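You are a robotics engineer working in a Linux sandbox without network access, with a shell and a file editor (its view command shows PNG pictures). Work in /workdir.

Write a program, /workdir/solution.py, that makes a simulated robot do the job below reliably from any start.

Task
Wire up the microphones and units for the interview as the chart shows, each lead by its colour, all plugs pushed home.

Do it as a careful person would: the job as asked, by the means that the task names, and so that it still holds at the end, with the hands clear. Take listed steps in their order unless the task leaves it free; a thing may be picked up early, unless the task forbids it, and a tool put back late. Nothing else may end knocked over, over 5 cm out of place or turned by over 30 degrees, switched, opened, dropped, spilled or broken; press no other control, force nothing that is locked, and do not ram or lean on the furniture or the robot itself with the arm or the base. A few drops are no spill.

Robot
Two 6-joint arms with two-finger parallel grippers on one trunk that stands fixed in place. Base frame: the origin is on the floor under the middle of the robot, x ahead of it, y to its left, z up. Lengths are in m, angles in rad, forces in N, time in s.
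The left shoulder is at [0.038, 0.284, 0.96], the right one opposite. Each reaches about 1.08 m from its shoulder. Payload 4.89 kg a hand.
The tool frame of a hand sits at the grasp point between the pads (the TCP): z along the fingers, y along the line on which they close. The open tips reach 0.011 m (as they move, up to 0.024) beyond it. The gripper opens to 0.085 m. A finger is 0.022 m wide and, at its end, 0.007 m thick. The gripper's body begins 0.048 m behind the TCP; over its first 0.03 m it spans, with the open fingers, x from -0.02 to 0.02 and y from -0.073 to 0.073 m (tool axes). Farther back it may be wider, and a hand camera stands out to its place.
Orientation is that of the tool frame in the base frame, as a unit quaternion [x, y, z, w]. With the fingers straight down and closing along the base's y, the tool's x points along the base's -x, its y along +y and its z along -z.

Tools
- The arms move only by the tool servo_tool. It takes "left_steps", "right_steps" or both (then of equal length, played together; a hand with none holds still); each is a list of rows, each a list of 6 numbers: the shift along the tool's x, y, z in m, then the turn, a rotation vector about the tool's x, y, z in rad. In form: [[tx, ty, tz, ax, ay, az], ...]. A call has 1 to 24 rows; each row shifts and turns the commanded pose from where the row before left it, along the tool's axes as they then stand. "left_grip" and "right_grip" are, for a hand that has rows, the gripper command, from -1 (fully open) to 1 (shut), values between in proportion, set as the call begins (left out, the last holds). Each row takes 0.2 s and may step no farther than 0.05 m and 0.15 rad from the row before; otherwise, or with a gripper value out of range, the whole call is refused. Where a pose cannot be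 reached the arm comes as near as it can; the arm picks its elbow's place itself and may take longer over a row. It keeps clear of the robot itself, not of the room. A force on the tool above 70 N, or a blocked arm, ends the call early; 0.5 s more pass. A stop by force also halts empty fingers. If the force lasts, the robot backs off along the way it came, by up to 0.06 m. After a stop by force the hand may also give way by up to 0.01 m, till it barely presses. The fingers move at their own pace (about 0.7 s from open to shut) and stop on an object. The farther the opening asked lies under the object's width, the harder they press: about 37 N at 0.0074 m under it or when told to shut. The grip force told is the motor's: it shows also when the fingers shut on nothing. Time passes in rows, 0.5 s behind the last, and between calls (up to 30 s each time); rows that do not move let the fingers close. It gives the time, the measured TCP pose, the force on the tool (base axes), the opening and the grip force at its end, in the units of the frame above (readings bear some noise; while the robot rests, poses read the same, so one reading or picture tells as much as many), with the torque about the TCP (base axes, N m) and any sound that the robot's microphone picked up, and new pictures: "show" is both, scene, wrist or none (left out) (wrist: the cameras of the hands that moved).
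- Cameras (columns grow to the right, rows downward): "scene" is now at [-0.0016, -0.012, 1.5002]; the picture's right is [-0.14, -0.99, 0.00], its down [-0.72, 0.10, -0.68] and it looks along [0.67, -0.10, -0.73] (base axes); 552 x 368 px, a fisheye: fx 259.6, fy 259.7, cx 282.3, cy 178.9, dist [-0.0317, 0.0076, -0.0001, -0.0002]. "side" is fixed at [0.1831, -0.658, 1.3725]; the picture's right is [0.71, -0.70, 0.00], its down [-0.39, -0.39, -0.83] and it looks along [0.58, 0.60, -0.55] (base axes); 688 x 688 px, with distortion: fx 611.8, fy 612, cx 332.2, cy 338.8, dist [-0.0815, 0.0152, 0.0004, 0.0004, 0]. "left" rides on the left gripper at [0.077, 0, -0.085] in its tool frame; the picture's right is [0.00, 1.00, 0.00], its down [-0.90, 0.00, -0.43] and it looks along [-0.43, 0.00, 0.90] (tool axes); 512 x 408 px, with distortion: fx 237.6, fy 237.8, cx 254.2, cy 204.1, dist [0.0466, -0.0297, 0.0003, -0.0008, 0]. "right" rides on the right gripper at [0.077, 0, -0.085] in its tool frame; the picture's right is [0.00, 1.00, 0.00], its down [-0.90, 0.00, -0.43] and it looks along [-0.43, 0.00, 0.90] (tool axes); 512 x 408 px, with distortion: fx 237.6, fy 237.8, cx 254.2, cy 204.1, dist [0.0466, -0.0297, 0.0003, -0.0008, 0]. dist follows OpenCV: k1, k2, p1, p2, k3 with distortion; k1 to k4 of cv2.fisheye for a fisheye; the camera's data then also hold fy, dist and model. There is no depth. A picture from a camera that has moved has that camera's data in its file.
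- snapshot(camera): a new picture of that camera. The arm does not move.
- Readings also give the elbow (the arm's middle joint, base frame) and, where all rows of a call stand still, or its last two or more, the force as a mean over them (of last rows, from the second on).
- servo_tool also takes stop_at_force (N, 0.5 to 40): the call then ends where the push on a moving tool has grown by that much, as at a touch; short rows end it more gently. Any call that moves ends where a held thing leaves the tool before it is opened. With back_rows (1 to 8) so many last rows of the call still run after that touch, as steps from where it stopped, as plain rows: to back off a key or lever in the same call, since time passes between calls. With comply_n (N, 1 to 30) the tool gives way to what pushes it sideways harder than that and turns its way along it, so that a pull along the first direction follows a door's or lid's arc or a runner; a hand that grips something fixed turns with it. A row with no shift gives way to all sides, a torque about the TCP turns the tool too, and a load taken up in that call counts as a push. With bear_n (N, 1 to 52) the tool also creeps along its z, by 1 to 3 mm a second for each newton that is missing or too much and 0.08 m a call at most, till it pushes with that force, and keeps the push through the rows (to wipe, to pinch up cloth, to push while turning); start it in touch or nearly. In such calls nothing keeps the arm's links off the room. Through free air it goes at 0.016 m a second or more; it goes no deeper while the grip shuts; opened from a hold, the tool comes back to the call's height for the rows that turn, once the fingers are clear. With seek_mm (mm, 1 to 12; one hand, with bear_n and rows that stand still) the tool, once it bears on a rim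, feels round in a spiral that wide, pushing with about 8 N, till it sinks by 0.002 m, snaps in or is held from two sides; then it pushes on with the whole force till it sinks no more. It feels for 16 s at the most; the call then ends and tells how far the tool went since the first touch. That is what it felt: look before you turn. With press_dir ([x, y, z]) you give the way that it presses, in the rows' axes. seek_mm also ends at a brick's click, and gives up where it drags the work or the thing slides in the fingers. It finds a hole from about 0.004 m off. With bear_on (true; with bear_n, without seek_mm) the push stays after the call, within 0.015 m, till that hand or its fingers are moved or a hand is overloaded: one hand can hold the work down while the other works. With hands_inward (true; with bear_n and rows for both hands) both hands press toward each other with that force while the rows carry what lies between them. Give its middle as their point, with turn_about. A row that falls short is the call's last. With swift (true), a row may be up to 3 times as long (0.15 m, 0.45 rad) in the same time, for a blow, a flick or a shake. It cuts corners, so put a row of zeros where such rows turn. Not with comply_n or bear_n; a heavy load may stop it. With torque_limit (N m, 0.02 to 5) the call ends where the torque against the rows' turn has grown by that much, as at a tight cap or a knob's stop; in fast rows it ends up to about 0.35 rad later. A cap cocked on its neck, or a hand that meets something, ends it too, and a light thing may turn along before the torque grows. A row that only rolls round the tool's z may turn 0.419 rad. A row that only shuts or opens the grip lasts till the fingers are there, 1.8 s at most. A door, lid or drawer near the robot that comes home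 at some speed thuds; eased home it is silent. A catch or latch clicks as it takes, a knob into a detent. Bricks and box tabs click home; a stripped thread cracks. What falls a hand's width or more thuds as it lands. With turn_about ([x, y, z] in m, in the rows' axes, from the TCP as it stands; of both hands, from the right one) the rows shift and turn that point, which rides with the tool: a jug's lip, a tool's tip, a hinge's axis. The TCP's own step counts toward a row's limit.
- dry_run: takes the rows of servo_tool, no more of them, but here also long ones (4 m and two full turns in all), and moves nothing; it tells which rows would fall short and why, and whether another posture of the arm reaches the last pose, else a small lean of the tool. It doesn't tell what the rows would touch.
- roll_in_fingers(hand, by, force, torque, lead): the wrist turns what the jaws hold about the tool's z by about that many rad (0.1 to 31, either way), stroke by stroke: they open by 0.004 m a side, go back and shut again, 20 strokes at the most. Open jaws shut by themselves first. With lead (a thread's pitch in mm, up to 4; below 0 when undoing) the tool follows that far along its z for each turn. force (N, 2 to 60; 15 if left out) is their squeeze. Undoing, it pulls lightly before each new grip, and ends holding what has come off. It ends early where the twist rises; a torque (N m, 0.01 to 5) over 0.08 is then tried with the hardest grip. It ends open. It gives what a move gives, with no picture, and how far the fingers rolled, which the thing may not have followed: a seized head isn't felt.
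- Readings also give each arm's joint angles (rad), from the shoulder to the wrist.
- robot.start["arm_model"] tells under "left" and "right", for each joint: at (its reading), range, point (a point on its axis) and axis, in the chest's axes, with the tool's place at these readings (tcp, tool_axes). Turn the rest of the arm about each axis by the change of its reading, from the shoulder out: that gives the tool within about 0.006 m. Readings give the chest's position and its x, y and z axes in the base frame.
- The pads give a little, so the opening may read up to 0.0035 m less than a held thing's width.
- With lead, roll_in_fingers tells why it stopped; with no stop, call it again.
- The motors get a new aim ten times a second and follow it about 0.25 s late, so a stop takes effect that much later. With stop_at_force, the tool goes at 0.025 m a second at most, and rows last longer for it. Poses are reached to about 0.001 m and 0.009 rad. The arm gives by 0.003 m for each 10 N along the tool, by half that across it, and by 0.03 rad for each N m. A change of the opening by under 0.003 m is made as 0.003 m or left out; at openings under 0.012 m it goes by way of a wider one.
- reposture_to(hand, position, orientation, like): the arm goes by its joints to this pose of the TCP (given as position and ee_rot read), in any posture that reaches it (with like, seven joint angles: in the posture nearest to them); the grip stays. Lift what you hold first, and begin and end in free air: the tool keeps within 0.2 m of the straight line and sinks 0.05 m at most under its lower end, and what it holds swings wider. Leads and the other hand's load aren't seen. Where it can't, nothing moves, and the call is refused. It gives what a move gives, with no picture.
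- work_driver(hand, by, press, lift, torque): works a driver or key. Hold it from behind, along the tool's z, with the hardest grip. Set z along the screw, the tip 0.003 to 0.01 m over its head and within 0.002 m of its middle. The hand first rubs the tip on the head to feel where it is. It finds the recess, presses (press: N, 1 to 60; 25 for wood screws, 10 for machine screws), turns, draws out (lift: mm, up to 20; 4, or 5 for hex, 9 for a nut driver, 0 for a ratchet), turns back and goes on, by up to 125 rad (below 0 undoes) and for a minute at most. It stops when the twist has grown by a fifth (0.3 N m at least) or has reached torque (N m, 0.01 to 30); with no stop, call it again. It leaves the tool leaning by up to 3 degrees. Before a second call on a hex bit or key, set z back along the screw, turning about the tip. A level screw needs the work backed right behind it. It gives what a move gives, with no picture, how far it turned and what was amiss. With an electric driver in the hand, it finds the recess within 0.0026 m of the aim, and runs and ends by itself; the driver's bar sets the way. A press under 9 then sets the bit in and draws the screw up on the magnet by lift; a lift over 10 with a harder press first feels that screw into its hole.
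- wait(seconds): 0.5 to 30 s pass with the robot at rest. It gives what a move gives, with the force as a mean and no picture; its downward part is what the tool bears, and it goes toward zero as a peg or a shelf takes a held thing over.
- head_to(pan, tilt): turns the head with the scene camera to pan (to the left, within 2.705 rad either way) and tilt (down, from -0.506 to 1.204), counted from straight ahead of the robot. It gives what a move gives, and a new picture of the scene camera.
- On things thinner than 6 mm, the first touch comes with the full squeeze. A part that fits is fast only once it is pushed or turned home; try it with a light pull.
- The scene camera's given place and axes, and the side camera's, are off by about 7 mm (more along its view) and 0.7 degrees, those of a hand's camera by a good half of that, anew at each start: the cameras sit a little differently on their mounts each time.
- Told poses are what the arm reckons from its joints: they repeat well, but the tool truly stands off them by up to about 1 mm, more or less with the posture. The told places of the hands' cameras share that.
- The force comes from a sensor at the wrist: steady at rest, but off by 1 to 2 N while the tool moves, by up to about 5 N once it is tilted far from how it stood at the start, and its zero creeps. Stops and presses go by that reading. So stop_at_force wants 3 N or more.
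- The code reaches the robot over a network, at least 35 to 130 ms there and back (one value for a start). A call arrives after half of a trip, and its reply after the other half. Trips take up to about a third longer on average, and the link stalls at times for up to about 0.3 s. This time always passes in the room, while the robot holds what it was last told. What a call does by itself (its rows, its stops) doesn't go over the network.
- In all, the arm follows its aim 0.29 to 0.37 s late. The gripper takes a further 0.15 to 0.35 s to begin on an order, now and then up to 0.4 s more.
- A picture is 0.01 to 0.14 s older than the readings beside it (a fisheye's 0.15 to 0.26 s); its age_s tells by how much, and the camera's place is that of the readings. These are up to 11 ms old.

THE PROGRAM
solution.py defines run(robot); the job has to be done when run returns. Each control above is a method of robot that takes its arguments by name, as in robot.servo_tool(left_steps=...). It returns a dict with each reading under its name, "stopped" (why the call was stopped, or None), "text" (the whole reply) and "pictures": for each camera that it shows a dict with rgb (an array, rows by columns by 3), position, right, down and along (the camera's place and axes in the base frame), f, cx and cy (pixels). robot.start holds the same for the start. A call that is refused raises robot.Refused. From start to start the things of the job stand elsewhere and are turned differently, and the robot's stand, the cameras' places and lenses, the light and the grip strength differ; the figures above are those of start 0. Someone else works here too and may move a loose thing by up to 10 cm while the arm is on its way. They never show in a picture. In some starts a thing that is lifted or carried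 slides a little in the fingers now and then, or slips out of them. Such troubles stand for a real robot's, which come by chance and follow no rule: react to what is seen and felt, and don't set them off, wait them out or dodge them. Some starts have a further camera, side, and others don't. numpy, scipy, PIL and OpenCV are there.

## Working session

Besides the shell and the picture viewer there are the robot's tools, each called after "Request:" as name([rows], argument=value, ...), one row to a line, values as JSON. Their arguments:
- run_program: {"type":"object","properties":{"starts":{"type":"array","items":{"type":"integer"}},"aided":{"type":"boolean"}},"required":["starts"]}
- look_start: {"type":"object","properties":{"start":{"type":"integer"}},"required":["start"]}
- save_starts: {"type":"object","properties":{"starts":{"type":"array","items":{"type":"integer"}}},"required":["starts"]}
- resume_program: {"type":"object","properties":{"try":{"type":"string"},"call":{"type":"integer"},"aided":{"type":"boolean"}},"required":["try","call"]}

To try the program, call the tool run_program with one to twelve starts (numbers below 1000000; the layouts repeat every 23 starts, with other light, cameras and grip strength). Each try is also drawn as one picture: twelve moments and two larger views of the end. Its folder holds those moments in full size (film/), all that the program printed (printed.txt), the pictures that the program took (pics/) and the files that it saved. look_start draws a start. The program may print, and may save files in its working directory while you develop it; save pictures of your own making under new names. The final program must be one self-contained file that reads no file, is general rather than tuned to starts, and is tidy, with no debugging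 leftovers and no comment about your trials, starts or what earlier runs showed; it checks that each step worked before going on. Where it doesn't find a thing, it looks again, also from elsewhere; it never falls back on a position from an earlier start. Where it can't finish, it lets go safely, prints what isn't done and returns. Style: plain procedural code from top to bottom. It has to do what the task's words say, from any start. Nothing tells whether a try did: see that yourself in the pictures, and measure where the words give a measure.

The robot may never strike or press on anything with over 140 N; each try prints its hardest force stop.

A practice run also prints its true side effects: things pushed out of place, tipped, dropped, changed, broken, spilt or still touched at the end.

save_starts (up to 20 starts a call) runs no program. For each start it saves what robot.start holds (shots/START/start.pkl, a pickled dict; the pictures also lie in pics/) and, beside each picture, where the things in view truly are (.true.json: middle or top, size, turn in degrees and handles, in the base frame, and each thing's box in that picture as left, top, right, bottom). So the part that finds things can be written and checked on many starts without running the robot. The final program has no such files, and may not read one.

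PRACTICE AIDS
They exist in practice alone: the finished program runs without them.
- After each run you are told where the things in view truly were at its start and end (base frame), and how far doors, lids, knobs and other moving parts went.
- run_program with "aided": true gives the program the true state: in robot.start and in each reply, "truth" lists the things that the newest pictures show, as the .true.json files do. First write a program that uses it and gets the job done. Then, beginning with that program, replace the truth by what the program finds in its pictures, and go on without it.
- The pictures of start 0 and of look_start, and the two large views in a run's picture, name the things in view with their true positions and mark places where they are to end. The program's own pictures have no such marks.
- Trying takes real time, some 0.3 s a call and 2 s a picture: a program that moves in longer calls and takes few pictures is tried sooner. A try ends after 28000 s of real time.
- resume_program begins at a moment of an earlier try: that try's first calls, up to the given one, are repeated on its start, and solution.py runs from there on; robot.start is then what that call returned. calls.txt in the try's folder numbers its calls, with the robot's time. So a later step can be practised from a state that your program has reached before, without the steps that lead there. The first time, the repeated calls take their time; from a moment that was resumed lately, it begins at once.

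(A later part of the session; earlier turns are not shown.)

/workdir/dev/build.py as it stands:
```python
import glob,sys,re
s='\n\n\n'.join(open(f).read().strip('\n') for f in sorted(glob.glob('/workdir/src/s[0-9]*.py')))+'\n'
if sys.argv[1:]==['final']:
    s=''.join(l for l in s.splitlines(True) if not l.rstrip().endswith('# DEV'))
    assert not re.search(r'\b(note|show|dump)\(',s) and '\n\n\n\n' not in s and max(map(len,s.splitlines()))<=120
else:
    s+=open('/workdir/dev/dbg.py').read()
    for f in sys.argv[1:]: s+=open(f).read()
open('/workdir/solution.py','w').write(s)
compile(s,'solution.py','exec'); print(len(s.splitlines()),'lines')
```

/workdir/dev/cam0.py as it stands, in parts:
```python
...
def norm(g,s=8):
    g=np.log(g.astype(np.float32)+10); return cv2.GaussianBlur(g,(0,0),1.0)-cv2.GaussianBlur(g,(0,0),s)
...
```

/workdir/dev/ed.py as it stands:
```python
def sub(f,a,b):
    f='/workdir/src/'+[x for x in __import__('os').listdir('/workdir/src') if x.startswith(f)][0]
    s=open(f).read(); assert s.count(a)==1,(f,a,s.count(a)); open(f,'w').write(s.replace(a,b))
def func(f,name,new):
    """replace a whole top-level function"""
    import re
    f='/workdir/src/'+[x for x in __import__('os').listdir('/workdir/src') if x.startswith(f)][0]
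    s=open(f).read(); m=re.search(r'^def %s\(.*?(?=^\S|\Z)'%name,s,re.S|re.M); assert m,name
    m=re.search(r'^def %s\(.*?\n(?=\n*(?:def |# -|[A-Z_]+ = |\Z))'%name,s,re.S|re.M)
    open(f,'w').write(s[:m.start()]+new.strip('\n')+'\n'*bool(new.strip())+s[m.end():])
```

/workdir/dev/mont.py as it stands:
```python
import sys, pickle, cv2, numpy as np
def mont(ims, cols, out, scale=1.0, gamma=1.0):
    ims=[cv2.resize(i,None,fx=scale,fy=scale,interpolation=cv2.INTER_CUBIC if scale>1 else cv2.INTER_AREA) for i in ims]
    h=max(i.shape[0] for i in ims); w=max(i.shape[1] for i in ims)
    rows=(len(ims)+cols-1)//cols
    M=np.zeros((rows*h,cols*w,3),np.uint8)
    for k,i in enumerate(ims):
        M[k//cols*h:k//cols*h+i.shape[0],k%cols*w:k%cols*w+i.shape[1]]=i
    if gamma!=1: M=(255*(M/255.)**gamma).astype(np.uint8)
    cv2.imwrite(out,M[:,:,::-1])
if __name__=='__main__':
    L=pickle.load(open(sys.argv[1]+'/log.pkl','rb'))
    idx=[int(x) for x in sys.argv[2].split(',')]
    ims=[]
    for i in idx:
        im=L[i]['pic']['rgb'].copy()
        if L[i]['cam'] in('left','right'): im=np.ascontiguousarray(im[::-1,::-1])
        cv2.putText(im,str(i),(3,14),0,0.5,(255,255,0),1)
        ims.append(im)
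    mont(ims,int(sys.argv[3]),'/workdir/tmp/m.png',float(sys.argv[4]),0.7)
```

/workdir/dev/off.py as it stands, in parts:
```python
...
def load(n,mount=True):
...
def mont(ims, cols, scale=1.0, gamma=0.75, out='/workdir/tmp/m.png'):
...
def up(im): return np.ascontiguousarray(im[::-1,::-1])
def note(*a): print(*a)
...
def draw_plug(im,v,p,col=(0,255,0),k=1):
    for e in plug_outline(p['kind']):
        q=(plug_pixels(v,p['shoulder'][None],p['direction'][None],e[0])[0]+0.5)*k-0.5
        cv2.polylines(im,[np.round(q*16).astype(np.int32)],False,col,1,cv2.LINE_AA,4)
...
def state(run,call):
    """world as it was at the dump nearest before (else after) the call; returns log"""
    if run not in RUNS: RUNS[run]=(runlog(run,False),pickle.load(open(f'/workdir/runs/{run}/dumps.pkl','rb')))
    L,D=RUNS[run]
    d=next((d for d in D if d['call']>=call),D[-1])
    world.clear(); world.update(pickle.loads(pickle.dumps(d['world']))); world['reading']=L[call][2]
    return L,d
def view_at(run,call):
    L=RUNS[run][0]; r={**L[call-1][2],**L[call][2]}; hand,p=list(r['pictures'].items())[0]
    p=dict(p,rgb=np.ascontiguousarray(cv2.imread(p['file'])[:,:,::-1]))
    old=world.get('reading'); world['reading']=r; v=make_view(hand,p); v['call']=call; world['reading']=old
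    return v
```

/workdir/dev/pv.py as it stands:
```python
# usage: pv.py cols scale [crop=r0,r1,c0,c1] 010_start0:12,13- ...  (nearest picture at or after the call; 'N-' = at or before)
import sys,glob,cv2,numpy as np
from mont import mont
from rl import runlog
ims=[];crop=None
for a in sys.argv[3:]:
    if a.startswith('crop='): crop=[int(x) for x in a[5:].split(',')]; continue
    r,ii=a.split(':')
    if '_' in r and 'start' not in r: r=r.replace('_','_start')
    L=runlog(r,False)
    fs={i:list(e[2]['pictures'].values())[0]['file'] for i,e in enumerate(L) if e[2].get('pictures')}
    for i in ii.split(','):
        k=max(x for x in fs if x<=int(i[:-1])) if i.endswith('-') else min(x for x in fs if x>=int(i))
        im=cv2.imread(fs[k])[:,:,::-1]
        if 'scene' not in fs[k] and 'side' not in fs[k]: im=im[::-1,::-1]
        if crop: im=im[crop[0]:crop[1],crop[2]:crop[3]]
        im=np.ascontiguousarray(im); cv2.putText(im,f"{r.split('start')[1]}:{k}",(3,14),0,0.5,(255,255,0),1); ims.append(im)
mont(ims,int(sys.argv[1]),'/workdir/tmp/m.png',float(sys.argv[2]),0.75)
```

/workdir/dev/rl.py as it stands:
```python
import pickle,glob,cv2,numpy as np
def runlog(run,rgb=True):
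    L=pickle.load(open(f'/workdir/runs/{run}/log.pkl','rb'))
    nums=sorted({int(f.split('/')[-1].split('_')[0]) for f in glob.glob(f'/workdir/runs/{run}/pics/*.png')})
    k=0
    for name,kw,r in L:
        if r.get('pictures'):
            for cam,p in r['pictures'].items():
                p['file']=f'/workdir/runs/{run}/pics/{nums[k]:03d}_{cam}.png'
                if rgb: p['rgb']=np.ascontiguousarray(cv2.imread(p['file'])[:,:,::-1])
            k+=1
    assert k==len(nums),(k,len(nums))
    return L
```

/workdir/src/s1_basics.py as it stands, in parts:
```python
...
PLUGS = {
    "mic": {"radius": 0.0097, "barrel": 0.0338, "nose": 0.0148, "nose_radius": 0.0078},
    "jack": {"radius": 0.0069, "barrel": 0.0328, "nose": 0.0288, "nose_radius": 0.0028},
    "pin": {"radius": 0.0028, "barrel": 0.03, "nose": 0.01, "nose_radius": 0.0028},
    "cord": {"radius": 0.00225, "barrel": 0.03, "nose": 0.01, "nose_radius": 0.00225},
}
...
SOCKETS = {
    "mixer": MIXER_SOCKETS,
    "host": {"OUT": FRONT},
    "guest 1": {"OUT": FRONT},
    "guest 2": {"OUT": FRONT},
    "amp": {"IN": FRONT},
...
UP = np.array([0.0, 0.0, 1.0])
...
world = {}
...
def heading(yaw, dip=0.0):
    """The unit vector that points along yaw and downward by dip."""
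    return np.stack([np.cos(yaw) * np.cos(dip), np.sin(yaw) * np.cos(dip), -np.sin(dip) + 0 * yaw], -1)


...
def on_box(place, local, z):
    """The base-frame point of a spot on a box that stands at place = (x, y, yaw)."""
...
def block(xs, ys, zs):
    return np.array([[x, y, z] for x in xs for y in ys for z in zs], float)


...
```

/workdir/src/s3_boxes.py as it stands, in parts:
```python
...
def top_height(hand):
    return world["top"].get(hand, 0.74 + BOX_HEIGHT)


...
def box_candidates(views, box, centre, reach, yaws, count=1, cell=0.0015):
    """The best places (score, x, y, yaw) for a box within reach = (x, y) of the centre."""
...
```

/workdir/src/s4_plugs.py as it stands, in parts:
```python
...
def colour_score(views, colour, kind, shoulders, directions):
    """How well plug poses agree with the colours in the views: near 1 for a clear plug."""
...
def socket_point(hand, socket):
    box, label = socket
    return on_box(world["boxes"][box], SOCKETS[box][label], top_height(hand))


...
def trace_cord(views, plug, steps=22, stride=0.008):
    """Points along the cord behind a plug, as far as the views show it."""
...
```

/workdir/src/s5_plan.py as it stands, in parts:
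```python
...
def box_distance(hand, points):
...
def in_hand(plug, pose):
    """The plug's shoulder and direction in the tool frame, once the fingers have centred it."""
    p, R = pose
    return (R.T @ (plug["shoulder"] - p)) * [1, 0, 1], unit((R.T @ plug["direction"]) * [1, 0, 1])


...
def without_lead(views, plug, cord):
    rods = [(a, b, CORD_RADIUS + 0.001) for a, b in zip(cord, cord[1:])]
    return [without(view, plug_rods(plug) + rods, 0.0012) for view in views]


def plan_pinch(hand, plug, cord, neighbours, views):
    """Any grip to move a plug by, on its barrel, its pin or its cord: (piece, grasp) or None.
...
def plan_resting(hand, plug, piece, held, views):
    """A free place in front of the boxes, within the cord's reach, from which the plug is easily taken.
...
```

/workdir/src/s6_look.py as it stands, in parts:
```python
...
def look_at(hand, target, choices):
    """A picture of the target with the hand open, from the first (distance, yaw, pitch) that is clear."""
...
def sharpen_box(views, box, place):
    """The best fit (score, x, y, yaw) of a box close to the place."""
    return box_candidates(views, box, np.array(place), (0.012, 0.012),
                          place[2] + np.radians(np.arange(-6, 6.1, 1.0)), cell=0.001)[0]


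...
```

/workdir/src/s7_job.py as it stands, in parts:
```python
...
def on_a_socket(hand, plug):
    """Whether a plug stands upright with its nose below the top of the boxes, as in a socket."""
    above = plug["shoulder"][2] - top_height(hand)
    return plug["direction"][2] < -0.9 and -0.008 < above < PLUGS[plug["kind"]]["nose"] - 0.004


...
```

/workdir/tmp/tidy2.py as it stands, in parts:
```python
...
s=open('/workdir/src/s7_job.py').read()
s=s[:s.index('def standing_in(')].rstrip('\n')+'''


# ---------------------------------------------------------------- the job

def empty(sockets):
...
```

View /workdir/tmp/m.png

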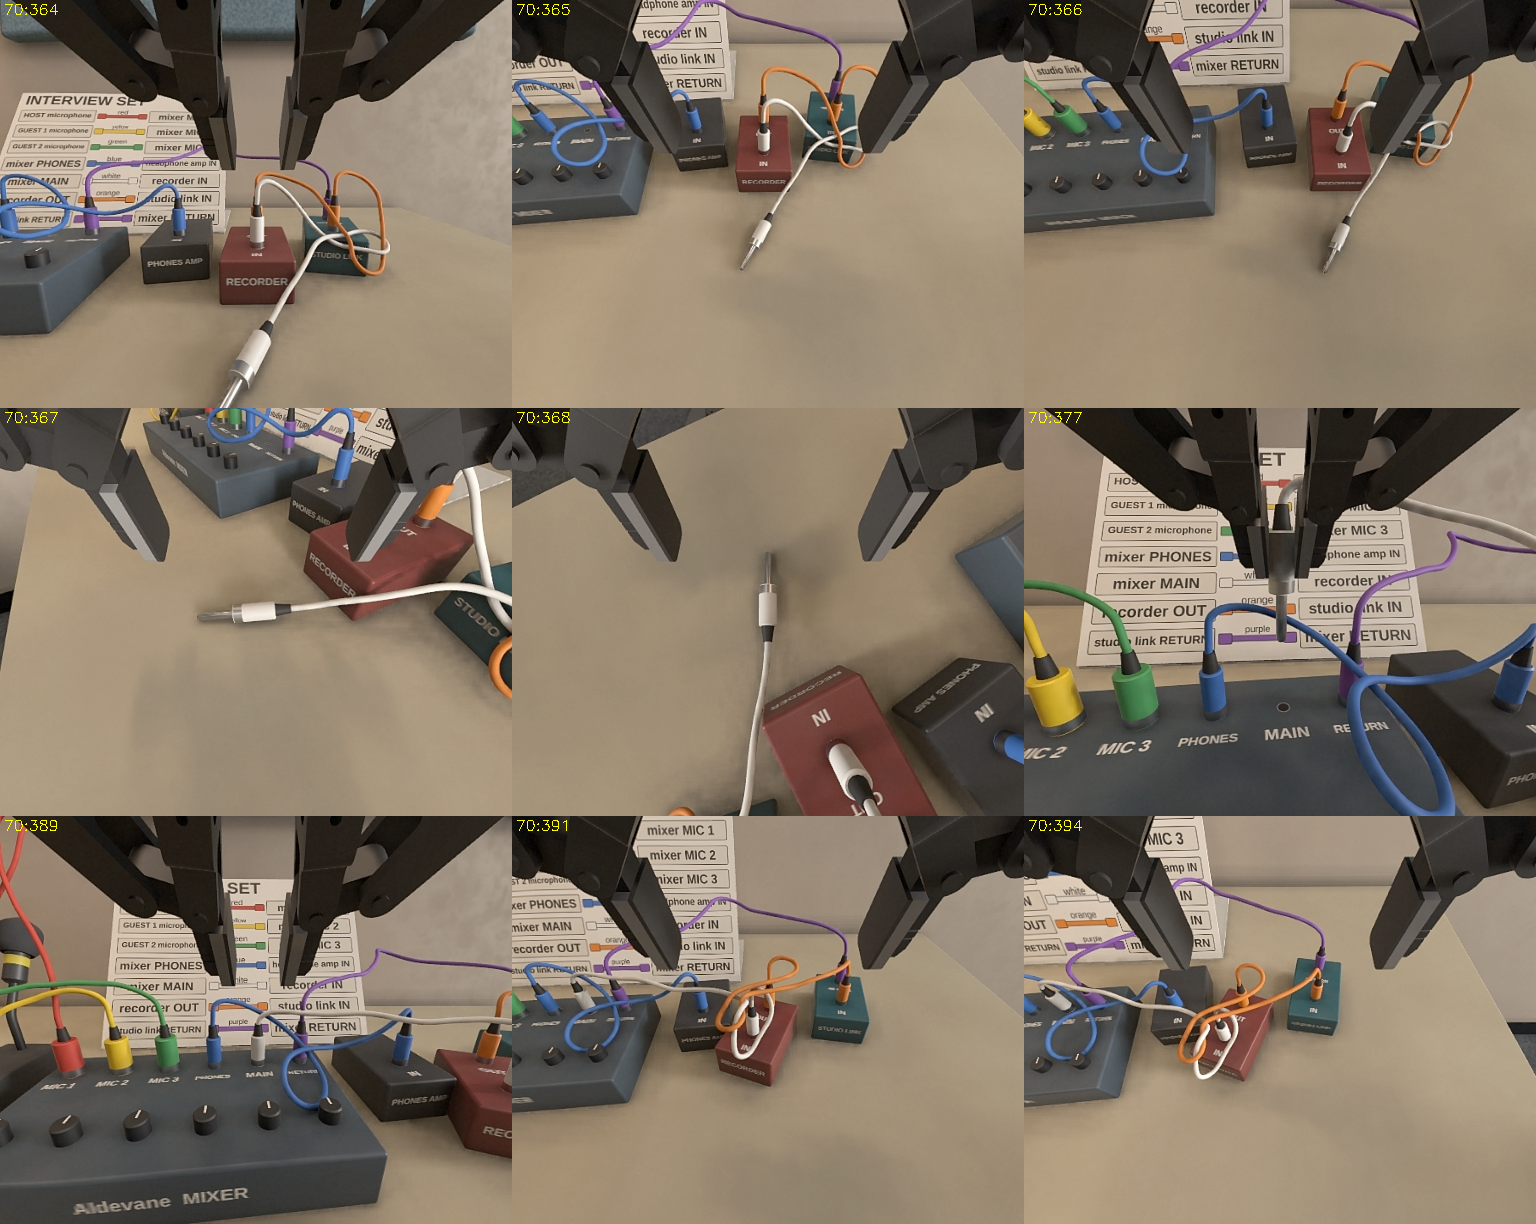

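```bash
cd /workdir && ls runs/014_start70/film | head -30; ls runs/014_start70; grep -l -r "patch lead" runs/014_start70 --include=* 2>/dev/null | head; python3 - <<'E'
import re,glob
for d in sorted(glob.glob('runs/014_start*'),key=lambda s:int(s.split('start')[1])):
  for col in ('blue','orange'):
    on=False;out=[]
    for l in open(d+'/notes.txt'):
        x=l.split('] ',1)[-1]
        if x.startswith('---'): on=x.split()[1]==col
        if not on: continue
        if x.startswith('plugs') and not out:
            out.append('P '+' '.join('(%s,%s y%s)'%m for m in re.findall(r'\[ ?([\d.]+) +(-?[\d.]+) +[\d.]+ *\] yaw (-?\d+)',x)))
        if x.startswith('close look') and 'None' not in x:
            out.append('|(%s,%s y%s)'%re.findall(r'jack \[ ?([\d.]+) +(-?[\d.]+) +[\d.]+ *\] yaw (-?\d+)',x)[0])
        if x.startswith('resting'): out.append('rest y'+x.split(']')[1].split()[0])
        if x.startswith('socket'): out.append('>'+x.split("'")[1]+' '+x.split('yaw ')[1].split()[0])
    print(d[9:],col,' '.join(out))
E
```

```text
00_0s.png
01_45s.png
02_97s.png
03_138s.png
04_217s.png
05_304s.png
06_474s.png
07_659s.png
08_811s.png
09_951s.png
10_1175s.png
11_1355s.png
calls.txt
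dumps.pkl
film
film.png
log.pkl
notes.txt
pics
printed.txt
solution.py
start69 blue P (0.789,-0.238 y87) (0.824,-0.24 y86) |(0.824,-0.24 y86) >amp 0 |(0.787,-0.233 y136) >mixer 0
start69 orange P (0.673,-0.233 y81) (0.638,-0.228 y82) |(0.673,-0.233 y81) >link 0 |(0.693,-0.341 y136) >recorder 0
start70 blue P (0.806,-0.198 y95) (0.838,-0.195 y96) |(0.838,-0.195 y95) >amp 0 |(0.797,-0.198 y109) >mixer 0
start70 orange P (0.641,-0.232 y101) (0.667,-0.228 y100) |(0.666,-0.228 y102) >link 0 |(0.703,-0.309 y141) >recorder 0
start71 blue P (0.787,-0.235 y94) (0.823,-0.233 y92) |(0.822,-0.233 y93) >amp 0 |(0.785,-0.224 y123) >mixer 0
start71 orange P (0.653,-0.284 y88) (0.685,-0.285 y91) |(0.683,-0.285 y92) >link 0 |(0.695,-0.369 y124) >recorder 0
start72 blue P (0.788,-0.184 y90) (0.823,-0.184 y90) |(0.788,-0.184 y90) >amp 0 |(0.833,-0.184 y89) >mixer 0
start72 orange P (0.627,-0.164 y89) (0.662,-0.165 y89) |(0.662,-0.165 y89) >link 0 |(0.692,-0.299 y134) >recorder 0
start73 blue P (0.799,-0.235 y91) (0.834,-0.234 y91) |(0.833,-0.235 y92) >amp 0 |(0.793,-0.223 y115) >mixer 0
start73 orange P (0.645,-0.253 y93) (0.673,-0.252 y93) |(0.673,-0.252 y94) >link 0 |(0.685,-0.341 y137) >recorder 0
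start74 blue P (0.823,-0.247 y90) (0.789,-0.247 y89) |(0.823,-0.247 y91) >amp 0 |(0.786,-0.241 y141) >mixer 0
start74 orange P (0.631,-0.242 y89) (0.666,-0.242 y89) |(0.665,-0.242 y89) >link 0 |(0.693,-0.353 y126) >recorder 0
start76 blue P (0.831,-0.261 y88) (0.794,-0.259 y87) |(0.795,-0.258 y87) >amp 0 |(0.827,-0.261 y118) rest y90 |(0.73,-0.19 y134) >mixer 0
start76 orange P (0.643,-0.269 y100) (0.681,-0.277 y106) |(0.681,-0.277 y106) >link 0 |(0.743,-0.362 y142) >recorder 0
start79 blue P (0.794,-0.25 y95) (0.828,-0.247 y95) |(0.793,-0.25 y95) >amp 0 |(0.833,-0.246 y87) >mixer 0
start79 orange P (0.64,-0.251 y75) (0.673,-0.26 y75) |(0.672,-0.26 y76) >link 0 |(0.693,-0.349 y125) >recorder 0
start83 blue P (0.799,-0.291 y106) (0.832,-0.281 y106) |(0.832,-0.281 y106) >amp 0 |(0.801,-0.279 y155) >mixer 0
start83 orange P (0.652,-0.286 y104) (0.686,-0.278 y103) |(0.685,-0.278 y105) >link 0 |(0.718,-0.402 y136) |(0.717,-0.403 y137) >recorder 0
start85 blue P (0.804,-0.265 y120) (0.835,-0.248 y120) |(0.835,-0.248 y120) rest y90 |(0.805,-0.266 y108) >amp 0 |(0.717,-0.297 y-175) >mixer 0
start85 orange P (0.651,-0.239 y69) (0.683,-0.252 y66) |(0.683,-0.251 y66) >link 0 |(0.703,-0.348 y126) >recorder 0
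start91 blue P (0.786,-0.277 y90) (0.821,-0.277 y90) |(0.785,-0.276 y92) >amp 0 |(0.822,-0.272 y101) >mixer 0
start91 orange P (0.654,-0.29 y100) (0.67,-0.279 y100) |(0.654,-0.29 y100) rest y90 |(0.674,-0.314 y108) >link 0 |(0.694,-0.432 y149) >recorder 0
start112 blue P (0.81,-0.281 y99) (0.846,-0.294 y65) |(0.81,-0.281 y99) rest y90 |(0.839,-0.293 y80) rest y90 |(0.719,-0.236 y110) >amp 0 |(0.692,-0.324 y148) rest y270 |(0.674,-0.383 y-83) >mixer 0
start112 orange P (0.963,-0.196 y10) |(0.966,-0.196 y2) >link 0 |(0.685,-0.35 y-168) >recorder 0
```

```bash
cd /workdir && python3 dev/ns.py 014 71 73 76 83 85 91 112 | sed 's/<[0-9]* stands in[^>]*>//g' | grep -v -E "^[0-9]+ [a-z]+: seen [0-9.,]+ close [^<]*SNAP[0-9]+ *$" | cut -c1-520; python3 - <<'E'
import pickle,glob,re
for d in sorted(glob.glob('/workdir/runs/014_start*')):
    L=pickle.load(open(d+'/log.pkl','rb'))
    hits=[(i,m) for i,e in enumerate(L) for m in re.findall(r'arm so far: [^\n]*',e[2].get('text',''))]
    if hits: print(d,hits[0],hits[-1])
E
```

```text
===== 71
199 purple: seen 1.10,1.10 close 0.74 -0.027 0.75 y93 d-0 f 1.11 <203 PINCH True ('jack [ 0.74  -0.027  0.75 ] yaw 93 dip -0 flat 1.11', 'lean 0 roll -7 depth 4.0 gap 23.8 cost 0.8> |t-1.8 g14.0 <210 resting [ 0.672 -0.027  0.75 ] 90 0.82>
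239 purple: seen 1.04 close 0.71 -0.119 0.75 y125 d-0 f 1.11 <243 PINCH True ('jack [ 0.71  -0.119  0.75 ] yaw 125 dip -0 flat 1.11', 'lean -20 roll 0 depth 6.2 gap 23.8 cost 0> |t-1.8 g13.5 <250 resting [ 0.687 -0.039  0.75 ] 90 0.45>
===== 73
303 white: seen 0.91,0.93 close 0.761 -0.281 0.747 y117 d-0 f 0.97 <307 PINCH False ('pin [ 0.743 -0.247  0.747] yaw 117 dip -0 flat 0.97', 'lean 0 roll 0 depth 5.9 gap 15.6 cost 0.0> |t-0.7 g6.5 <314 resting [ 0.731 -0.301  0.747] 90 0.25>
===== 76
180 blue: seen 0.99 close 0.827 -0.261 0.751 y118 d17 A 1.10 <184 PINCH True ('pin [ 0.809 -0.23   0.739] yaw 118 dip 17 AIR 1.10', 'lean -20 roll 0 depth 2.8 gap 15.6 flip cos> |t-0.5 g6.5 <191 resting [ 0.712 -0.181  0.748] 90 1.02>
314 white: seen 1.05,1.04 close 0.749 -0.252 0.747 y135 d6 A 1.06 <318 PINCH False ('pin [ 0.722 -0.225  0.742] yaw 135 dip 6 AIR 1.06', 'lean 0 roll 0 depth 2.1 gap 15.6 cost 0.10'> |t-0.6 g6.5 <325 resting [ 0.727 -0.272  0.748] 90 0.36>
===== 83
85 yellow: seen 1.08 close 0.699 0.083 0.749 y-119 d0 f 1.11 | mixer MIC 2 L45 R0 9.0 29.4 0.10 0.72 |t1.1 g19.8 ih [1.2 2.4 -1.4 0.4] 0.61 yaw15 c0.95 try3.7 . . . . . ih [2. 0. 8.8 -0.3] 0.83 <112 cone 0.0076 [-1.2  0.   0.7]> . . . SNAP22 
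293 orange: seen 0.97 close 0.718 -0.402 0.745 y136 d1 A 1.08 | recorder OUT L45 R0 4.2 23.8 0.70 1.06 |t2.5
===== 85
153 blue: seen 0.97,0.95 close 0.835 -0.248 0.749 y120 d-0 f 1.07 <157 PINCH True ('jack [ 0.835 -0.248  0.749] yaw 120 dip -0 flat 1.07', 'lean -20 roll 0 depth 6.2 gap 23.8 cost 0> |t-1.5 g14.1 <165 resting [ 0.724 -0.308  0.749] 90 1.16>
===== 91
40 red: seen 1.00 close 0.778 0.105 0.749 y-140 d0 f 1.11 | mixer MIC 1 L38 R7 6.7 29.4 0.28 0.91 |t0.5 g19.6 ih [0.8 3.8 3.2 -0.5] 0.9 yaw0 c0.8 try0.1 try5.7 . . . . . ih [-3.8 -1. 2.2 1.5] 0.74 <71 cone 0.0081 [-1.2  0.7 -0.3]> . . . SNAP22 
271 orange: seen 1.07,1.04 close 0.654 -0.29 0.748 y100 d-0 f 1.00 <275 PINCH False ('pin [ 0.647 -0.253  0.748] yaw 100 dip -0 flat 1.00', 'lean 0 roll 0 depth 5.9 gap 15.6 cost 0.3> |t-0.9 g5.9 <282 resting [ 0.664 -0.39   0.748] 90 0.59>
335 white: seen 1.00,0.99 close 0.733 -0.276 0.748 y110 d-0 f 1.01 <339 PINCH False ('pin [ 0.72  -0.241  0.748] yaw 110 dip -0 flat 1.01', 'lean 0 roll 0 depth 5.9 gap 15.6 cost 0.0> |t-1.0 g5.9 <346 resting [ 0.694 -0.276  0.748] 90 0.22>
===== 112
159 blue: seen 1.06,1.06 close 0.81 -0.281 0.747 y99 d-0 f 1.10 <163 PINCH False ('pin [ 0.803 -0.243  0.747] yaw 99 dip -0 flat 1.10', 'lean 0 roll 0 depth 5.9 gap 15.6 cost 0.00> |t-0.3 g6.0 <170 resting [ 0.697 -0.361  0.747] 90 0.46>
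175 blue: seen 1.07,1.04 close 0.839 -0.293 0.747 y80 d-0 f 1.10 <179 PINCH True ('jack [ 0.839 -0.293  0.747] yaw 80 dip -0 flat 1.10', 'lean 0 roll -7 depth 4.0 gap 23.8 flip cos> |t-0.8 g14.0 <187 resting [ 0.727 -0.233  0.747] 90 0.74>
216 blue: seen 1.09 close 0.692 -0.324 0.748 y148 d10 A 1.10 <220 PINCH False ('cord [ 0.764 -0.37   0.765] yaw 163 dip 14 AIR 0.00', 'lean 0 roll 0 depth 9.0 gap 18.5 cost 0.0> g3.6 <226 resting [ 0.697 -0.404  0.747] 270 0.86>
231 blue: seen 1.08 close 0.674 -0.383 0.747 y-83 d9 A 1.09 | mixer PHONES L45 R0 9.0 23.8 CROWDED 4.00 4.35 |t-0.4 g13.6 ih [0.2 -0. 0.6 -0.2] 1.06 yaw0 c0.97 try5.7 . . . . . ih [-0.1 0. 0.5 1.1] 0.65 <258 cone 0.0084 [1.1 1.1 1.6]> . . . SNAP22 
266 purple: seen 1.10,1.10 close 0.721 -0.065 0.747 y103 d-0 f 1.11 <270 PINCH True ('pin [ 0.712 -0.028  0.747] yaw 103 dip -0 flat 1.11', 'lean 0 roll 0 depth 5.9 gap 15.6 cost 0.16> |t-0.4 g6.0 <277 resting [ 0.652 -0.065  0.747] 90 0.88>
332 orange: seen 0.74 <346 no clear route 0.005> SHORT@347 close 0.966 -0.196 0.759 y2 d35 A 1.03 | link IN L38 R30 5.0 19.8 1.40 2.06 <350 no clear route 0.003> g14.0 ih [0.6 -0.4 -3.8 -1. ] 0.81 yaw0 c0.94 try6.5 . . . SNAP18 
```

```bash
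cd /workdir && python3 dev/pv.py 4 0.75 014_112:160,176,192,217,227,232,243,267,283,310,333,349
```

```text
(no output)
```

View /workdir/tmp/m.png

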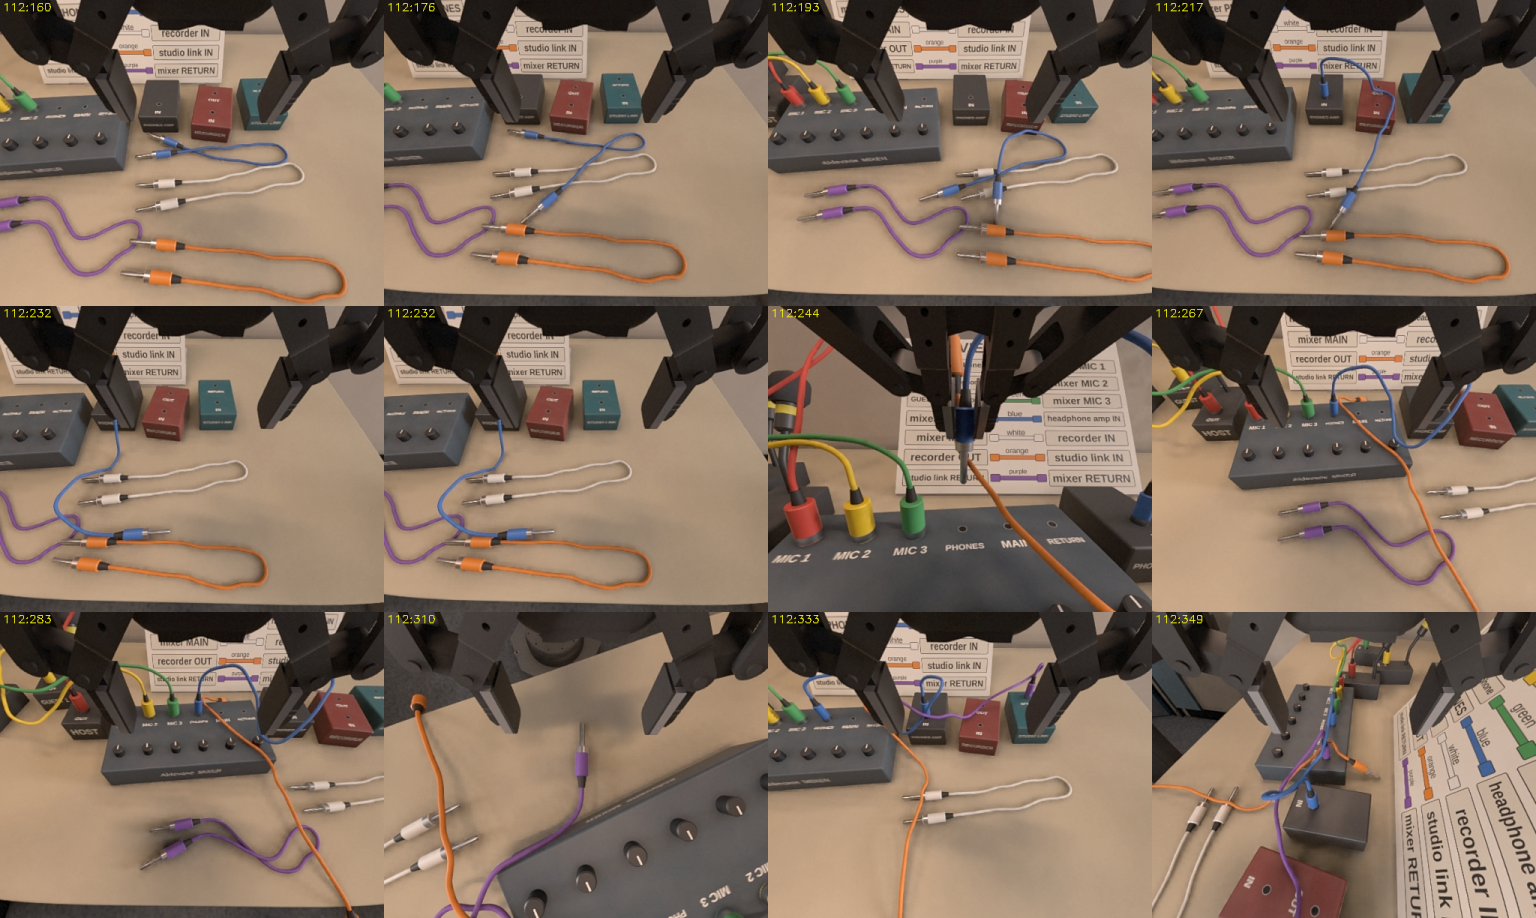

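```bash
cd /workdir && cat dev/k4.py dev/rl.py; sed -n 1,60p dev/k2.py; python3 - <<'E'
import pickle,glob,re,numpy as np
out=[]
for d in sorted(glob.glob('/workdir/runs/01[234]_start*')):
    L=pickle.load(open(d+'/log.pkl','rb'))
    for i,(n,kw,r) in enumerate(L):
        for h in ('left','right'):
            if h+'_steps' in kw and len(kw[h+'_steps'])>=4 and r[h+'_position'][2]>0.865:
                f=np.linalg.norm(r[h+'_force'])
                if f>4.2: out.append((round(f,1),d[-11:].split('/')[-1],i,h,round(r[h+'_finger_gap']*1000),np.round(r[h+'_force'],1).tolist()))
print(len(out)); 
for o in sorted(out)[::-1][:14]: print(o)
E
```

```text
# replay choose_plug + pinch + resting from a dump
from off import *
ims=[]
for a in sys.argv[1:]:
    r,c=a.split(':'); run=r.replace('_','_start'); L,d=state(run,int(c))
    V=[view_at(run,k) for k in d['views']]; p=d['plug']; hand=d['hand']
    plugs=[p]+[n for n in d['neighbours'] if n['colour']==p['colour']]; nb=[n for n in d['neighbours'] if n['colour']!=p['colour']]
    p=choose_plug(hand,plugs,nb,d['empty'],V[:2]); p['twins']=[q for q in plugs if q is not p]; nb+=p['twins']
    plan=plan_connection(hand,p,nb,d['empty'],V)
    print(a,show(p),'|',plan and (plan['socket'],show(plan['grasp']),round(plan['cost'],2)))
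    v=V[-1]; im=v['rgb'].copy(); draw_plug(im,v,p)
    def draw_grasp(g,col):
        for piece in (gripper_pieces(g['gap'])[i] for i in (0,5)):
            q=project(v,g['pose'][0]+piece@g['pose'][1].T); cv2.polylines(im,[cv2.convexHull(np.round(q).astype(np.int32))],True,col,1)
    if plan is None or plan['grasp']['crowded']:
        t=time.time(); cord=trace_cord(V,p); W=without_lead(V,p,cord); pinch=plan_pinch(hand,p,cord,nb,W)
        print('    pinch',pinch and (pinch[0]['kind'],show(pinch[1])),'%.1fs'%(time.time()-t))
        if pinch:
            draw_grasp(pinch[1],(255,0,0))
            r=plan_resting(hand,p,pinch[0],in_hand(pinch[0],pinch[1]['pose']),W)
            if r: cv2.circle(im,tuple(np.round(project(v,r[1])).astype(int)),4,(255,0,255),-1); draw_grasp({'pose':r[0],'gap':0.01},(255,0,255))
    else: draw_grasp(plan['grasp'],(255,255,0))
    ims.append(up(im))
mont(ims,4,0.8)
import pickle,glob,cv2,numpy as np
def runlog(run,rgb=True):
    L=pickle.load(open(f'/workdir/runs/{run}/log.pkl','rb'))
    nums=sorted({int(f.split('/')[-1].split('_')[0]) for f in glob.glob(f'/workdir/runs/{run}/pics/*.png')})
    k=0
    for name,kw,r in L:
        if r.get('pictures'):
            for cam,p in r['pictures'].items():
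                p['file']=f'/workdir/runs/{run}/pics/{nums[k]:03d}_{cam}.png'
                if rgb: p['rgb']=np.ascontiguousarray(cv2.imread(p['file'])[:,:,::-1])
            k+=1
    assert k==len(nums),(k,len(nums))
    return L
from off import *
ims=[]
for a in sys.argv[1:]:
    r,c=a.split(':'); run=r.replace('_','_start'); L,d=state(run,int(c))
    V=[view_at(run,k) for k in d['views']]; p=d['plug']; hand=d['hand']; p.setdefault("twins",[n for n in d["neighbours"] if n["colour"]==p["colour"]])
    t=time.time(); plan=plan_connection(hand,p,d['neighbours'],d['empty'],V)
    print(a,show(p),'|',plan and (plan['socket'],show(plan['grasp']),round(plan['cost'],2)),'%.1fs'%(time.time()-t))
    v=V[-1]; im=v['rgb'].copy(); draw_plug(im,v,p)
    def draw_grasp(g,col):
        for piece in (gripper_pieces(g['gap'])[i] for i in (0,5)):
            q=project(v,g['pose'][0]+piece@g['pose'][1].T); cv2.polylines(im,[cv2.convexHull(np.round(q).astype(np.int32))],True,col,1)
    if plan:
        draw_grasp(plan['grasp'],(255,255,0))
        held=in_hand(p,plan['grasp']['pose']); yaw=plan_plugging(hand,p['kind'],held,plan['socket'])[1]
        world['aim'][hand]=raised(plan['grasp']['pose'],0.03)
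        before=shifted(plugging_pose(held,socket_point(hand,plan['socket'])+(0.048+PLUGS[p['kind']]['nose'])*UP,yaw),-0.07*heading(yaw))
        t=time.time(); r=route(hand,before,0.014,held_points(p,held)); print('    route',[np.round(q[0],3).tolist() for q in r],'%.1fs'%(time.time()-t))
    if plan is None or plan['grasp']['crowded']:
        t=time.time(); cord=trace_cord(V,p); W=without_lead(V,p,cord); pinch=plan_pinch(hand,p,cord,d['neighbours'],W)
        print('    pinch',len(cord),pinch and (show(pinch[0]),show(pinch[1])),'%.1fs'%(time.time()-t))
        for q in project(v,cord): cv2.circle(im,tuple(np.round(q).astype(int)),1,(0,255,255),-1)
        if pinch:
            draw_grasp(pinch[1],(255,0,0)); t=time.time()
            r=plan_resting(hand,p,pinch[0],in_hand(pinch[0],pinch[1]['pose']),W); print('    %.1fs'%(time.time()-t))
            if r: cv2.circle(im,tuple(np.round(project(v,r[1])).astype(int)),4,(255,0,255),-1)
    ims.append(up(im))
mont(ims,4,0.8)
92
(np.float64(9.1), '013_start59', 147, 'left', 20, [-3.7, 6.3, -5.4])
(np.float64(8.8), '013_start59', 148, 'left', 20, [-3.2, 6.6, -4.9])
(np.float64(8.3), '013_start59', 124, 'left', 19, [-3.7, 6.1, -4.3])
(np.float64(8.3), '013_start59', 78, 'left', 20, [-3.5, 6.4, -3.9])
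(np.float64(8.3), '013_start59', 30, 'left', 19, [-3.7, 6.4, -3.8])
(np.float64(8.2), '013_start59', 158, 'left', 28, [-3.3, 5.7, -4.9])
(np.float64(8.0), '013_start59', 123, 'left', 19, [-3.4, 5.8, -4.4])
(np.float64(8.0), '013_start59', 77, 'left', 20, [-3.3, 6.0, -4.2])
(np.float64(8.0), '013_start59', 54, 'left', 20, [-3.1, 6.0, -4.2])
(np.float64(8.0), '013_start59', 53, 'left', 20, [-3.3, 6.1, -3.9])
(np.float64(8.0), '013_start59', 40, 'left', 28, [-3.3, 6.4, -3.5])
(np.float64(8.0), '013_start59', 31, 'left', 19, [-3.4, 6.1, -3.9])
(np.float64(7.9), '013_start59', 134, 'left', 28, [-3.4, 5.9, -4.1])
(np.float64(7.9), '013_start59', 89, 'left', 28, [-3.4, 6.0, -3.9])
```

```bash
cd /workdir && cat dev/off.py && cat > tmp/e3.py <<'E'
import sys
sys.path.insert(0,'/workdir/dev')
from ed import sub, func
func('s4','stands_in','''def upright_score(views, colour, kind, point):
    """How clearly the best of the views shows a plug of the colour standing upright at the point."""
    shoulders = point + block(*[np.linspace(-0.004, 0.004, 9)] * 2, (-0.001, 0.001))
    return max(colour_score([view], colour, kind, shoulders, np.tile(-UP, (len(shoulders), 1))).max() for view in views)


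def stands_in(views, colour, kind, socket):
    score = upright_score(views, colour, kind, socket_point(views[0]["hand"], socket))
    note("stands in", socket, np.round(score, 2))  # DEV
    return score > 0.45
''')
func('s6','find_box_again','''def box_evidence(views, box, found):
    """How well a box fits at a place, helped by the plugs that stand in it and hide some of it."""
    score, *place = found
    z = top_height(views[0]["hand"])
    plugs = [upright_score(views, colour, kind, on_box(place, SOCKETS[box][label], z))
             for colour, kind, _, sockets in CHART for name, label in sockets
             if name == box and (name, label) in world["seated"]]
    return score + 0.25 * np.clip(plugs, 0, 1).sum() / max(len(plugs), 1)


def find_box_again(hand, box):
    """Look whether a box has been moved, and where to; the views are returned."""
    x, y, yaw = known = world["boxes"][box]
    target = np.array([x, y, top_height(hand)])
    choices = [(0.32, 0, 0.1), (0.32, 0, 0.25), (0.36, 0, 0.25), (0.36, 0, 0.4), (0.40, 0, 0.4)]
    views = [look_at(hand, target + [0, shift, 0.002], choices) for shift in (-0.05, 0.05)]
    others = [place for name, place in world["boxes"].items() if name != box]
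    around = box_candidates(views, box, target, (0.12, 0.12), yaw + np.radians(np.arange(-40, 41, 4)), count=3)
    places = [known] + [found[1:] for found in around
                        if all(np.hypot(found[1] - other[0], found[2] - other[1]) > 0.04 for other in others)]
    fits = [sharpen_box(views, box, place) for place in places]
    evidence = np.array([box_evidence(views, box, fit) for fit in fits])
    evidence[1:] -= 0.04
    note("box again", box, np.round(known, 3), np.round(np.c_[evidence, fits], 3).tolist())  # DEV
    if evidence.max() > 0.65:
        world["boxes"][box] = fits[evidence.argmax()][1:]
    return views
''')
func('s7','on_a_socket','''def on_a_socket(hand, plug):
    """Whether a plug stands upright with its nose below the top of the boxes, as in a socket."""
    above = plug["shoulder"][2] - top_height(hand)
    sunk = -0.008 < above < PLUGS[plug["kind"]]["nose"] - 0.004 or box_distance(hand, plug["shoulder"]) < 0
    return plug["direction"][2] < -0.9 and sunk
''')
sub('s5','x - np.arange(0.10, 0.195, 0.015), now[1]','x - np.arange(0.055, 0.195, 0.015), now[1]')
sub('s5','''    footprint = np.array(list(product(np.arange(-0.05, 0.03, 0.006), np.arange(-0.018, 0.02, 0.006))))
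''','''    wide = 0.03 if piece["kind"] == "cord" else 0.018
    footprint = np.array(list(product(np.arange(-0.05, 0.03, 0.006), np.arange(-wide, wide + 0.001, 0.006))))
''')
sub('s7','and shifts < 3)','and shifts < 5)')
sub('s7','''    for _ in range(10):
        if not empty''','''    for _ in range(12):
        if not empty''')
E
python3 tmp/e3.py && python3 dev/build.py
```

```text
import pickle,glob,sys,os,time
for f in sorted(glob.glob('/workdir/src/s[0-9]*.py')): exec(compile(open(f).read(),f,'exec'))
np.set_printoptions(precision=3,suppress=True,linewidth=170)
SURVEY=[1,2,4,8,10,11,12,14,16,17,20,22]
def load(n,mount=True):
    L=pickle.load(open(f'/workdir/runs/008_start{n}/log.pkl','rb'))
    world.clear(); world.update({'mount':{},'table colour':{},'top':{},'boxes':{},"seated":set(),"misses":[],"touches":{"left":[],"right":[]},'random':np.random.default_rng(0)})
    f=f'/workdir/tmp/cal{n}.pkl'
    if mount and os.path.exists(f): world.update(pickle.load(open(f,'rb')))
    V=[]
    for e in L:
        world['reading']=e['r']; V.append(make_view(e['cam'],e['pic']))
    learn_table_colour(V[0]); learn_table_colour(V[1])
    return L,V
def mont(ims, cols, scale=1.0, gamma=0.75, out='/workdir/tmp/m.png'):
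    ims=[(np.clip(i,0,1)*255).astype(np.uint8) if i.dtype!=np.uint8 else i for i in ims]
    ims=[np.dstack([i]*3) if i.ndim==2 else i for i in ims]
    ims=[cv2.resize(i,None,fx=scale,fy=scale,interpolation=cv2.INTER_CUBIC if scale>1 else cv2.INTER_AREA) for i in ims]
    h=max(i.shape[0] for i in ims); w=max(i.shape[1] for i in ims)
    rows=(len(ims)+cols-1)//cols
    M=np.zeros((rows*h,cols*w,3),np.uint8)
    for k,i in enumerate(ims):
        M[k//cols*h:k//cols*h+i.shape[0],k%cols*w:k%cols*w+i.shape[1]]=i
    M=(255*(M/255.)**gamma).astype(np.uint8)
    cv2.imwrite(out,M[:,:,::-1])
def up(im): return np.ascontiguousarray(im[::-1,::-1])
def note(*a): print(*a)
exec(open("/workdir/dev/dbg.py").read().split("def show")[1].split("_make_view = ")[0].join(["def show",""]))
def draw_box(im,v,name,place,col=(0,255,0)):
    hx,hy=half_size(name); z=top_height(v['hand'])
    c=project(v,on_box(place,[[hx,hy],[hx,-hy],[-hx,-hy],[-hx,hy]],z))
    cv2.polylines(im,[np.round(c*16).astype(np.int32)],True,col,1,cv2.LINE_AA,4)
    for l,s in SOCKETS[name].items():
        q=project(v,on_box(place,s,z)); cv2.circle(im,tuple(np.round(q*16).astype(int)),20,col,-1,cv2.LINE_AA,4)
def draw_plug(im,v,p,col=(0,255,0),k=1):
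    for e in plug_outline(p['kind']):
        q=(plug_pixels(v,p['shoulder'][None],p['direction'][None],e[0])[0]+0.5)*k-0.5
        cv2.polylines(im,[np.round(q*16).astype(np.int32)],False,col,1,cv2.LINE_AA,4)
from rl import runlog
RUNS={}
def state(run,call):
    """world as it was at the dump nearest before (else after) the call; returns log"""
    if run not in RUNS: RUNS[run]=(runlog(run,False),pickle.load(open(f'/workdir/runs/{run}/dumps.pkl','rb')))
    L,D=RUNS[run]
    d=next((d for d in D if d['call']>=call),D[-1])
    world.clear(); world.update(pickle.loads(pickle.dumps(d['world']))); world['reading']=L[call][2]
    return L,d
def view_at(run,call):
    L=RUNS[run][0]; r={**L[call-1][2],**L[call][2]}; hand,p=list(r['pictures'].items())[0]
    p=dict(p,rgb=np.ascontiguousarray(cv2.imread(p['file'])[:,:,::-1]))
    old=world.get('reading'); world['reading']=r; v=make_view(hand,p); v['call']=call; world['reading']=old
    return v
1765 lines
```

```bash
cd /workdir && cat > dev/k7.py <<'E'
# replay every find_box_again of the runs, and every resting choice
from off import *
import re
def note(*a):
    if a[0]=='box again': print('   ',*a)
for f in sorted(glob.glob('/workdir/runs/01[234]_start*/notes.txt')):
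    run=f.split('/')[-2]
    for l in open(f):
        m=re.match(r'\[(\d+) \d+s\] box again (guest \d|\w+)',l)
        if not m: continue
        c=int(m.group(1)); L,d=state(run,c)
        if run=='014_start70':
            if c>445: continue
            world['seated']|={('mixer','MAIN')}
            if c<400: world['seated']|={('recorder','IN')}
        V=[view_at(run,c-1),view_at(run,c)]; it=iter(V)
        look_at=lambda *a: next(it)
        print(run,c); find_box_again(V[0]['hand'],m.group(2))
E
python3 dev/k7.py 2>&1 | cut -c1-260
cat > dev/k8.py <<'E'
# old vs new resting places, drawn
from off import *
import re
def note(*a):
    if a[0]=='resting': print('     new',*a[1:])
ims=[]
for f in sorted(glob.glob('/workdir/runs/01[34]_start*/notes.txt')):
    run=f.split('/')[-2]; lines=open(f).read().split('\n')
    for k,l in enumerate(lines):
        m=re.match(r'\[(\d+) \d+s\] PINCH',l)
        if not m: continue
        old=next((x for x in lines[k:k+5] if 'resting' in x),None)
        if not old: continue
        c=int(m.group(1)); L,d=state(run,c)
        V=[view_at(run,j) for j in d['views']]; p=d['plug']; hand=d['hand']
        cord=trace_cord(V,p); W=without_lead(V,p,cord); pinch=plan_pinch(hand,p,cord,d['neighbours'],W)
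        o=[float(x) for x in re.findall(r'-?\d+\.?\d*',old.split('resting')[1])]
        r=plan_resting.__call__(hand,p,pinch[0],in_hand(pinch[0],pinch[1]['pose']),W) if not globals().update(note=lambda *a: globals().update(last=a)) else 0
        if np.linalg.norm(r[1][:2]-o[:2])>0.012 or abs(last[2]-o[3])>20:
            print(run,c,p['colour'],pinch[0]['kind'],'old',o,'new',*last[1:])
            v=V[0]; im=v['rgb'].copy()
            draw_plug(im,v,{**p,'shoulder':np.array(o[:3]),'direction':heading(np.radians(o[3]))},(255,0,0))
            draw_plug(im,v,{**p,'shoulder':r[1],'direction':heading(np.radians(last[2]))},(0,255,0))
            im=up(im); cv2.putText(im,f'{run[9:]}:{c}',(3,14),0,0.5,(255,255,0),1); ims.append(im)
mont(ims[:16],4,0.75)
E
python3 dev/k8.py
```

```text
013_start65 62
Traceback (most recent call last):
  File "/workdir/src/s1_basics.py", line 201, in move
    reply = world["reading"] = world["robot"].servo_tool(**options)
                               ~~~~~^^^^^^^^^
KeyError: 'robot'

During handling of the above exception, another exception occurred:

Traceback (most recent call last):
  File "/workdir/dev/k7.py", line 18, in <module>
    print(run,c); find_box_again(V[0]['hand'],m.group(2))
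                  ~~~~~~~~~~~~~~^^^^^^^^^^^^^^^^^^^^^^^^^
  File "/workdir/src/s6_look.py", line 112, in find_box_again
    views = [look_at(hand, target + [0, shift, 0.002], choices) for shift in (-0.05, 0.05)]
             ~~~~~~~^^^^^^^^^^^^^^^^^^^^^^^^^^^^^^^^^^^^^^^^^^^
  File "/workdir/src/s6_look.py", line 19, in look_at
    return look(hand, route(hand, poses[faults.argmin()], WIDE_OPEN), WIDE_OPEN)
  File "/workdir/src/s6_look.py", line 7, in look
    if not move(hand, poses, gap, picture=True):
           ~~~~^^^^^^^^^^^^^^^^^^^^^^^^^^^^^^^^
  File "/workdir/src/s1_basics.py", line 202, in move
    except world["robot"].Refused:
           ~~~~~^^^^^^^^^
KeyError: 'robot'
resting [ 0.677 -0.307  0.748] 90 0.45Traceback (most recent call last):
  File "/workdir/dev/k8.py", line 19, in <module>
    if np.linalg.norm(r[1][:2]-o[:2])>0.012 or abs(last[2]-o[3])>20:
                                                   ^^^^
NameError: name 'last' is not defined. Did you mean: 'list'?
```

```bash
cd /workdir && python3 - <<'E'
s=open('dev/k7.py').read().replace("import re\n","import re,off\n").replace("for f in sorted","off.note=note\nfor f in sorted",1).replace("        look_at=lambda","        off.look_at=lambda")
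open('dev/k7.py','w').write(s)
s=open('dev/k8.py').read().replace("import re\n","import re,off\n").replace("""def note(*a):
    if a[0]=='resting': print('     new',*a[1:])
""","off.note=lambda *a: globals().update(last=a)\n").replace("plan_resting.__call__","plan_resting").replace(" if not globals().update(note=lambda *a: globals().update(last=a)) else 0","")
open('dev/k8.py','w').write(s)
E
python3 dev/k7.py 2>&1 | cut -c1-260; python3 dev/k8.py
```

```text
013_start65 62
    box again host [0.914 0.16  0.   ] [[1.119, 1.119, 0.914, 0.16, 0.0], [1.078, 1.118, 0.914, 0.16, 0.0], [0.825, 0.865, 0.898, 0.071, 0.0]]
013_start89 426
    box again amp [ 0.903 -0.28   0.122] [[0.842, 0.842, 0.904, -0.28, 0.122], [0.802, 0.842, 0.903, -0.281, 0.122], [0.702, 0.742, 0.912, -0.188, 0.541], [0.701, 0.741, 0.81, -0.209, 0.279]]
014_start70 395
    box again recorder [ 0.896 -0.293  0.017] [[0.665, 0.546, 0.888, -0.281, -0.087], [0.798, 0.626, 0.888, -0.279, -0.332], [0.522, 0.49, 0.907, -0.173, -0.332]]
014_start70 442
    box again recorder [ 0.896 -0.293  0.017] [[0.702, 0.544, 0.888, -0.281, -0.087], [0.78, 0.621, 0.888, -0.279, -0.332], [0.522, 0.491, 0.906, -0.173, -0.262]]
014_start70 444
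    box again mixer [0.866 0.006 0.105] [[1.186, 0.96, 0.866, 0.006, 0.105], [1.147, 0.961, 0.865, 0.006, 0.105], [0.754, 0.715, 0.857, 0.094, 0.087], [0.7, 0.671, 0.874, -0.081, 0.087]]
013_start52 304 orange pin old [0.662, -0.33, 0.748, 105.0, 0.54] new [ 0.782 -0.35   0.748] 90 0.49
014_start112 220 blue cord old [0.697, -0.404, 0.747, 270.0, 0.86] new [ 0.697 -0.464  0.747] 270 0.98
```

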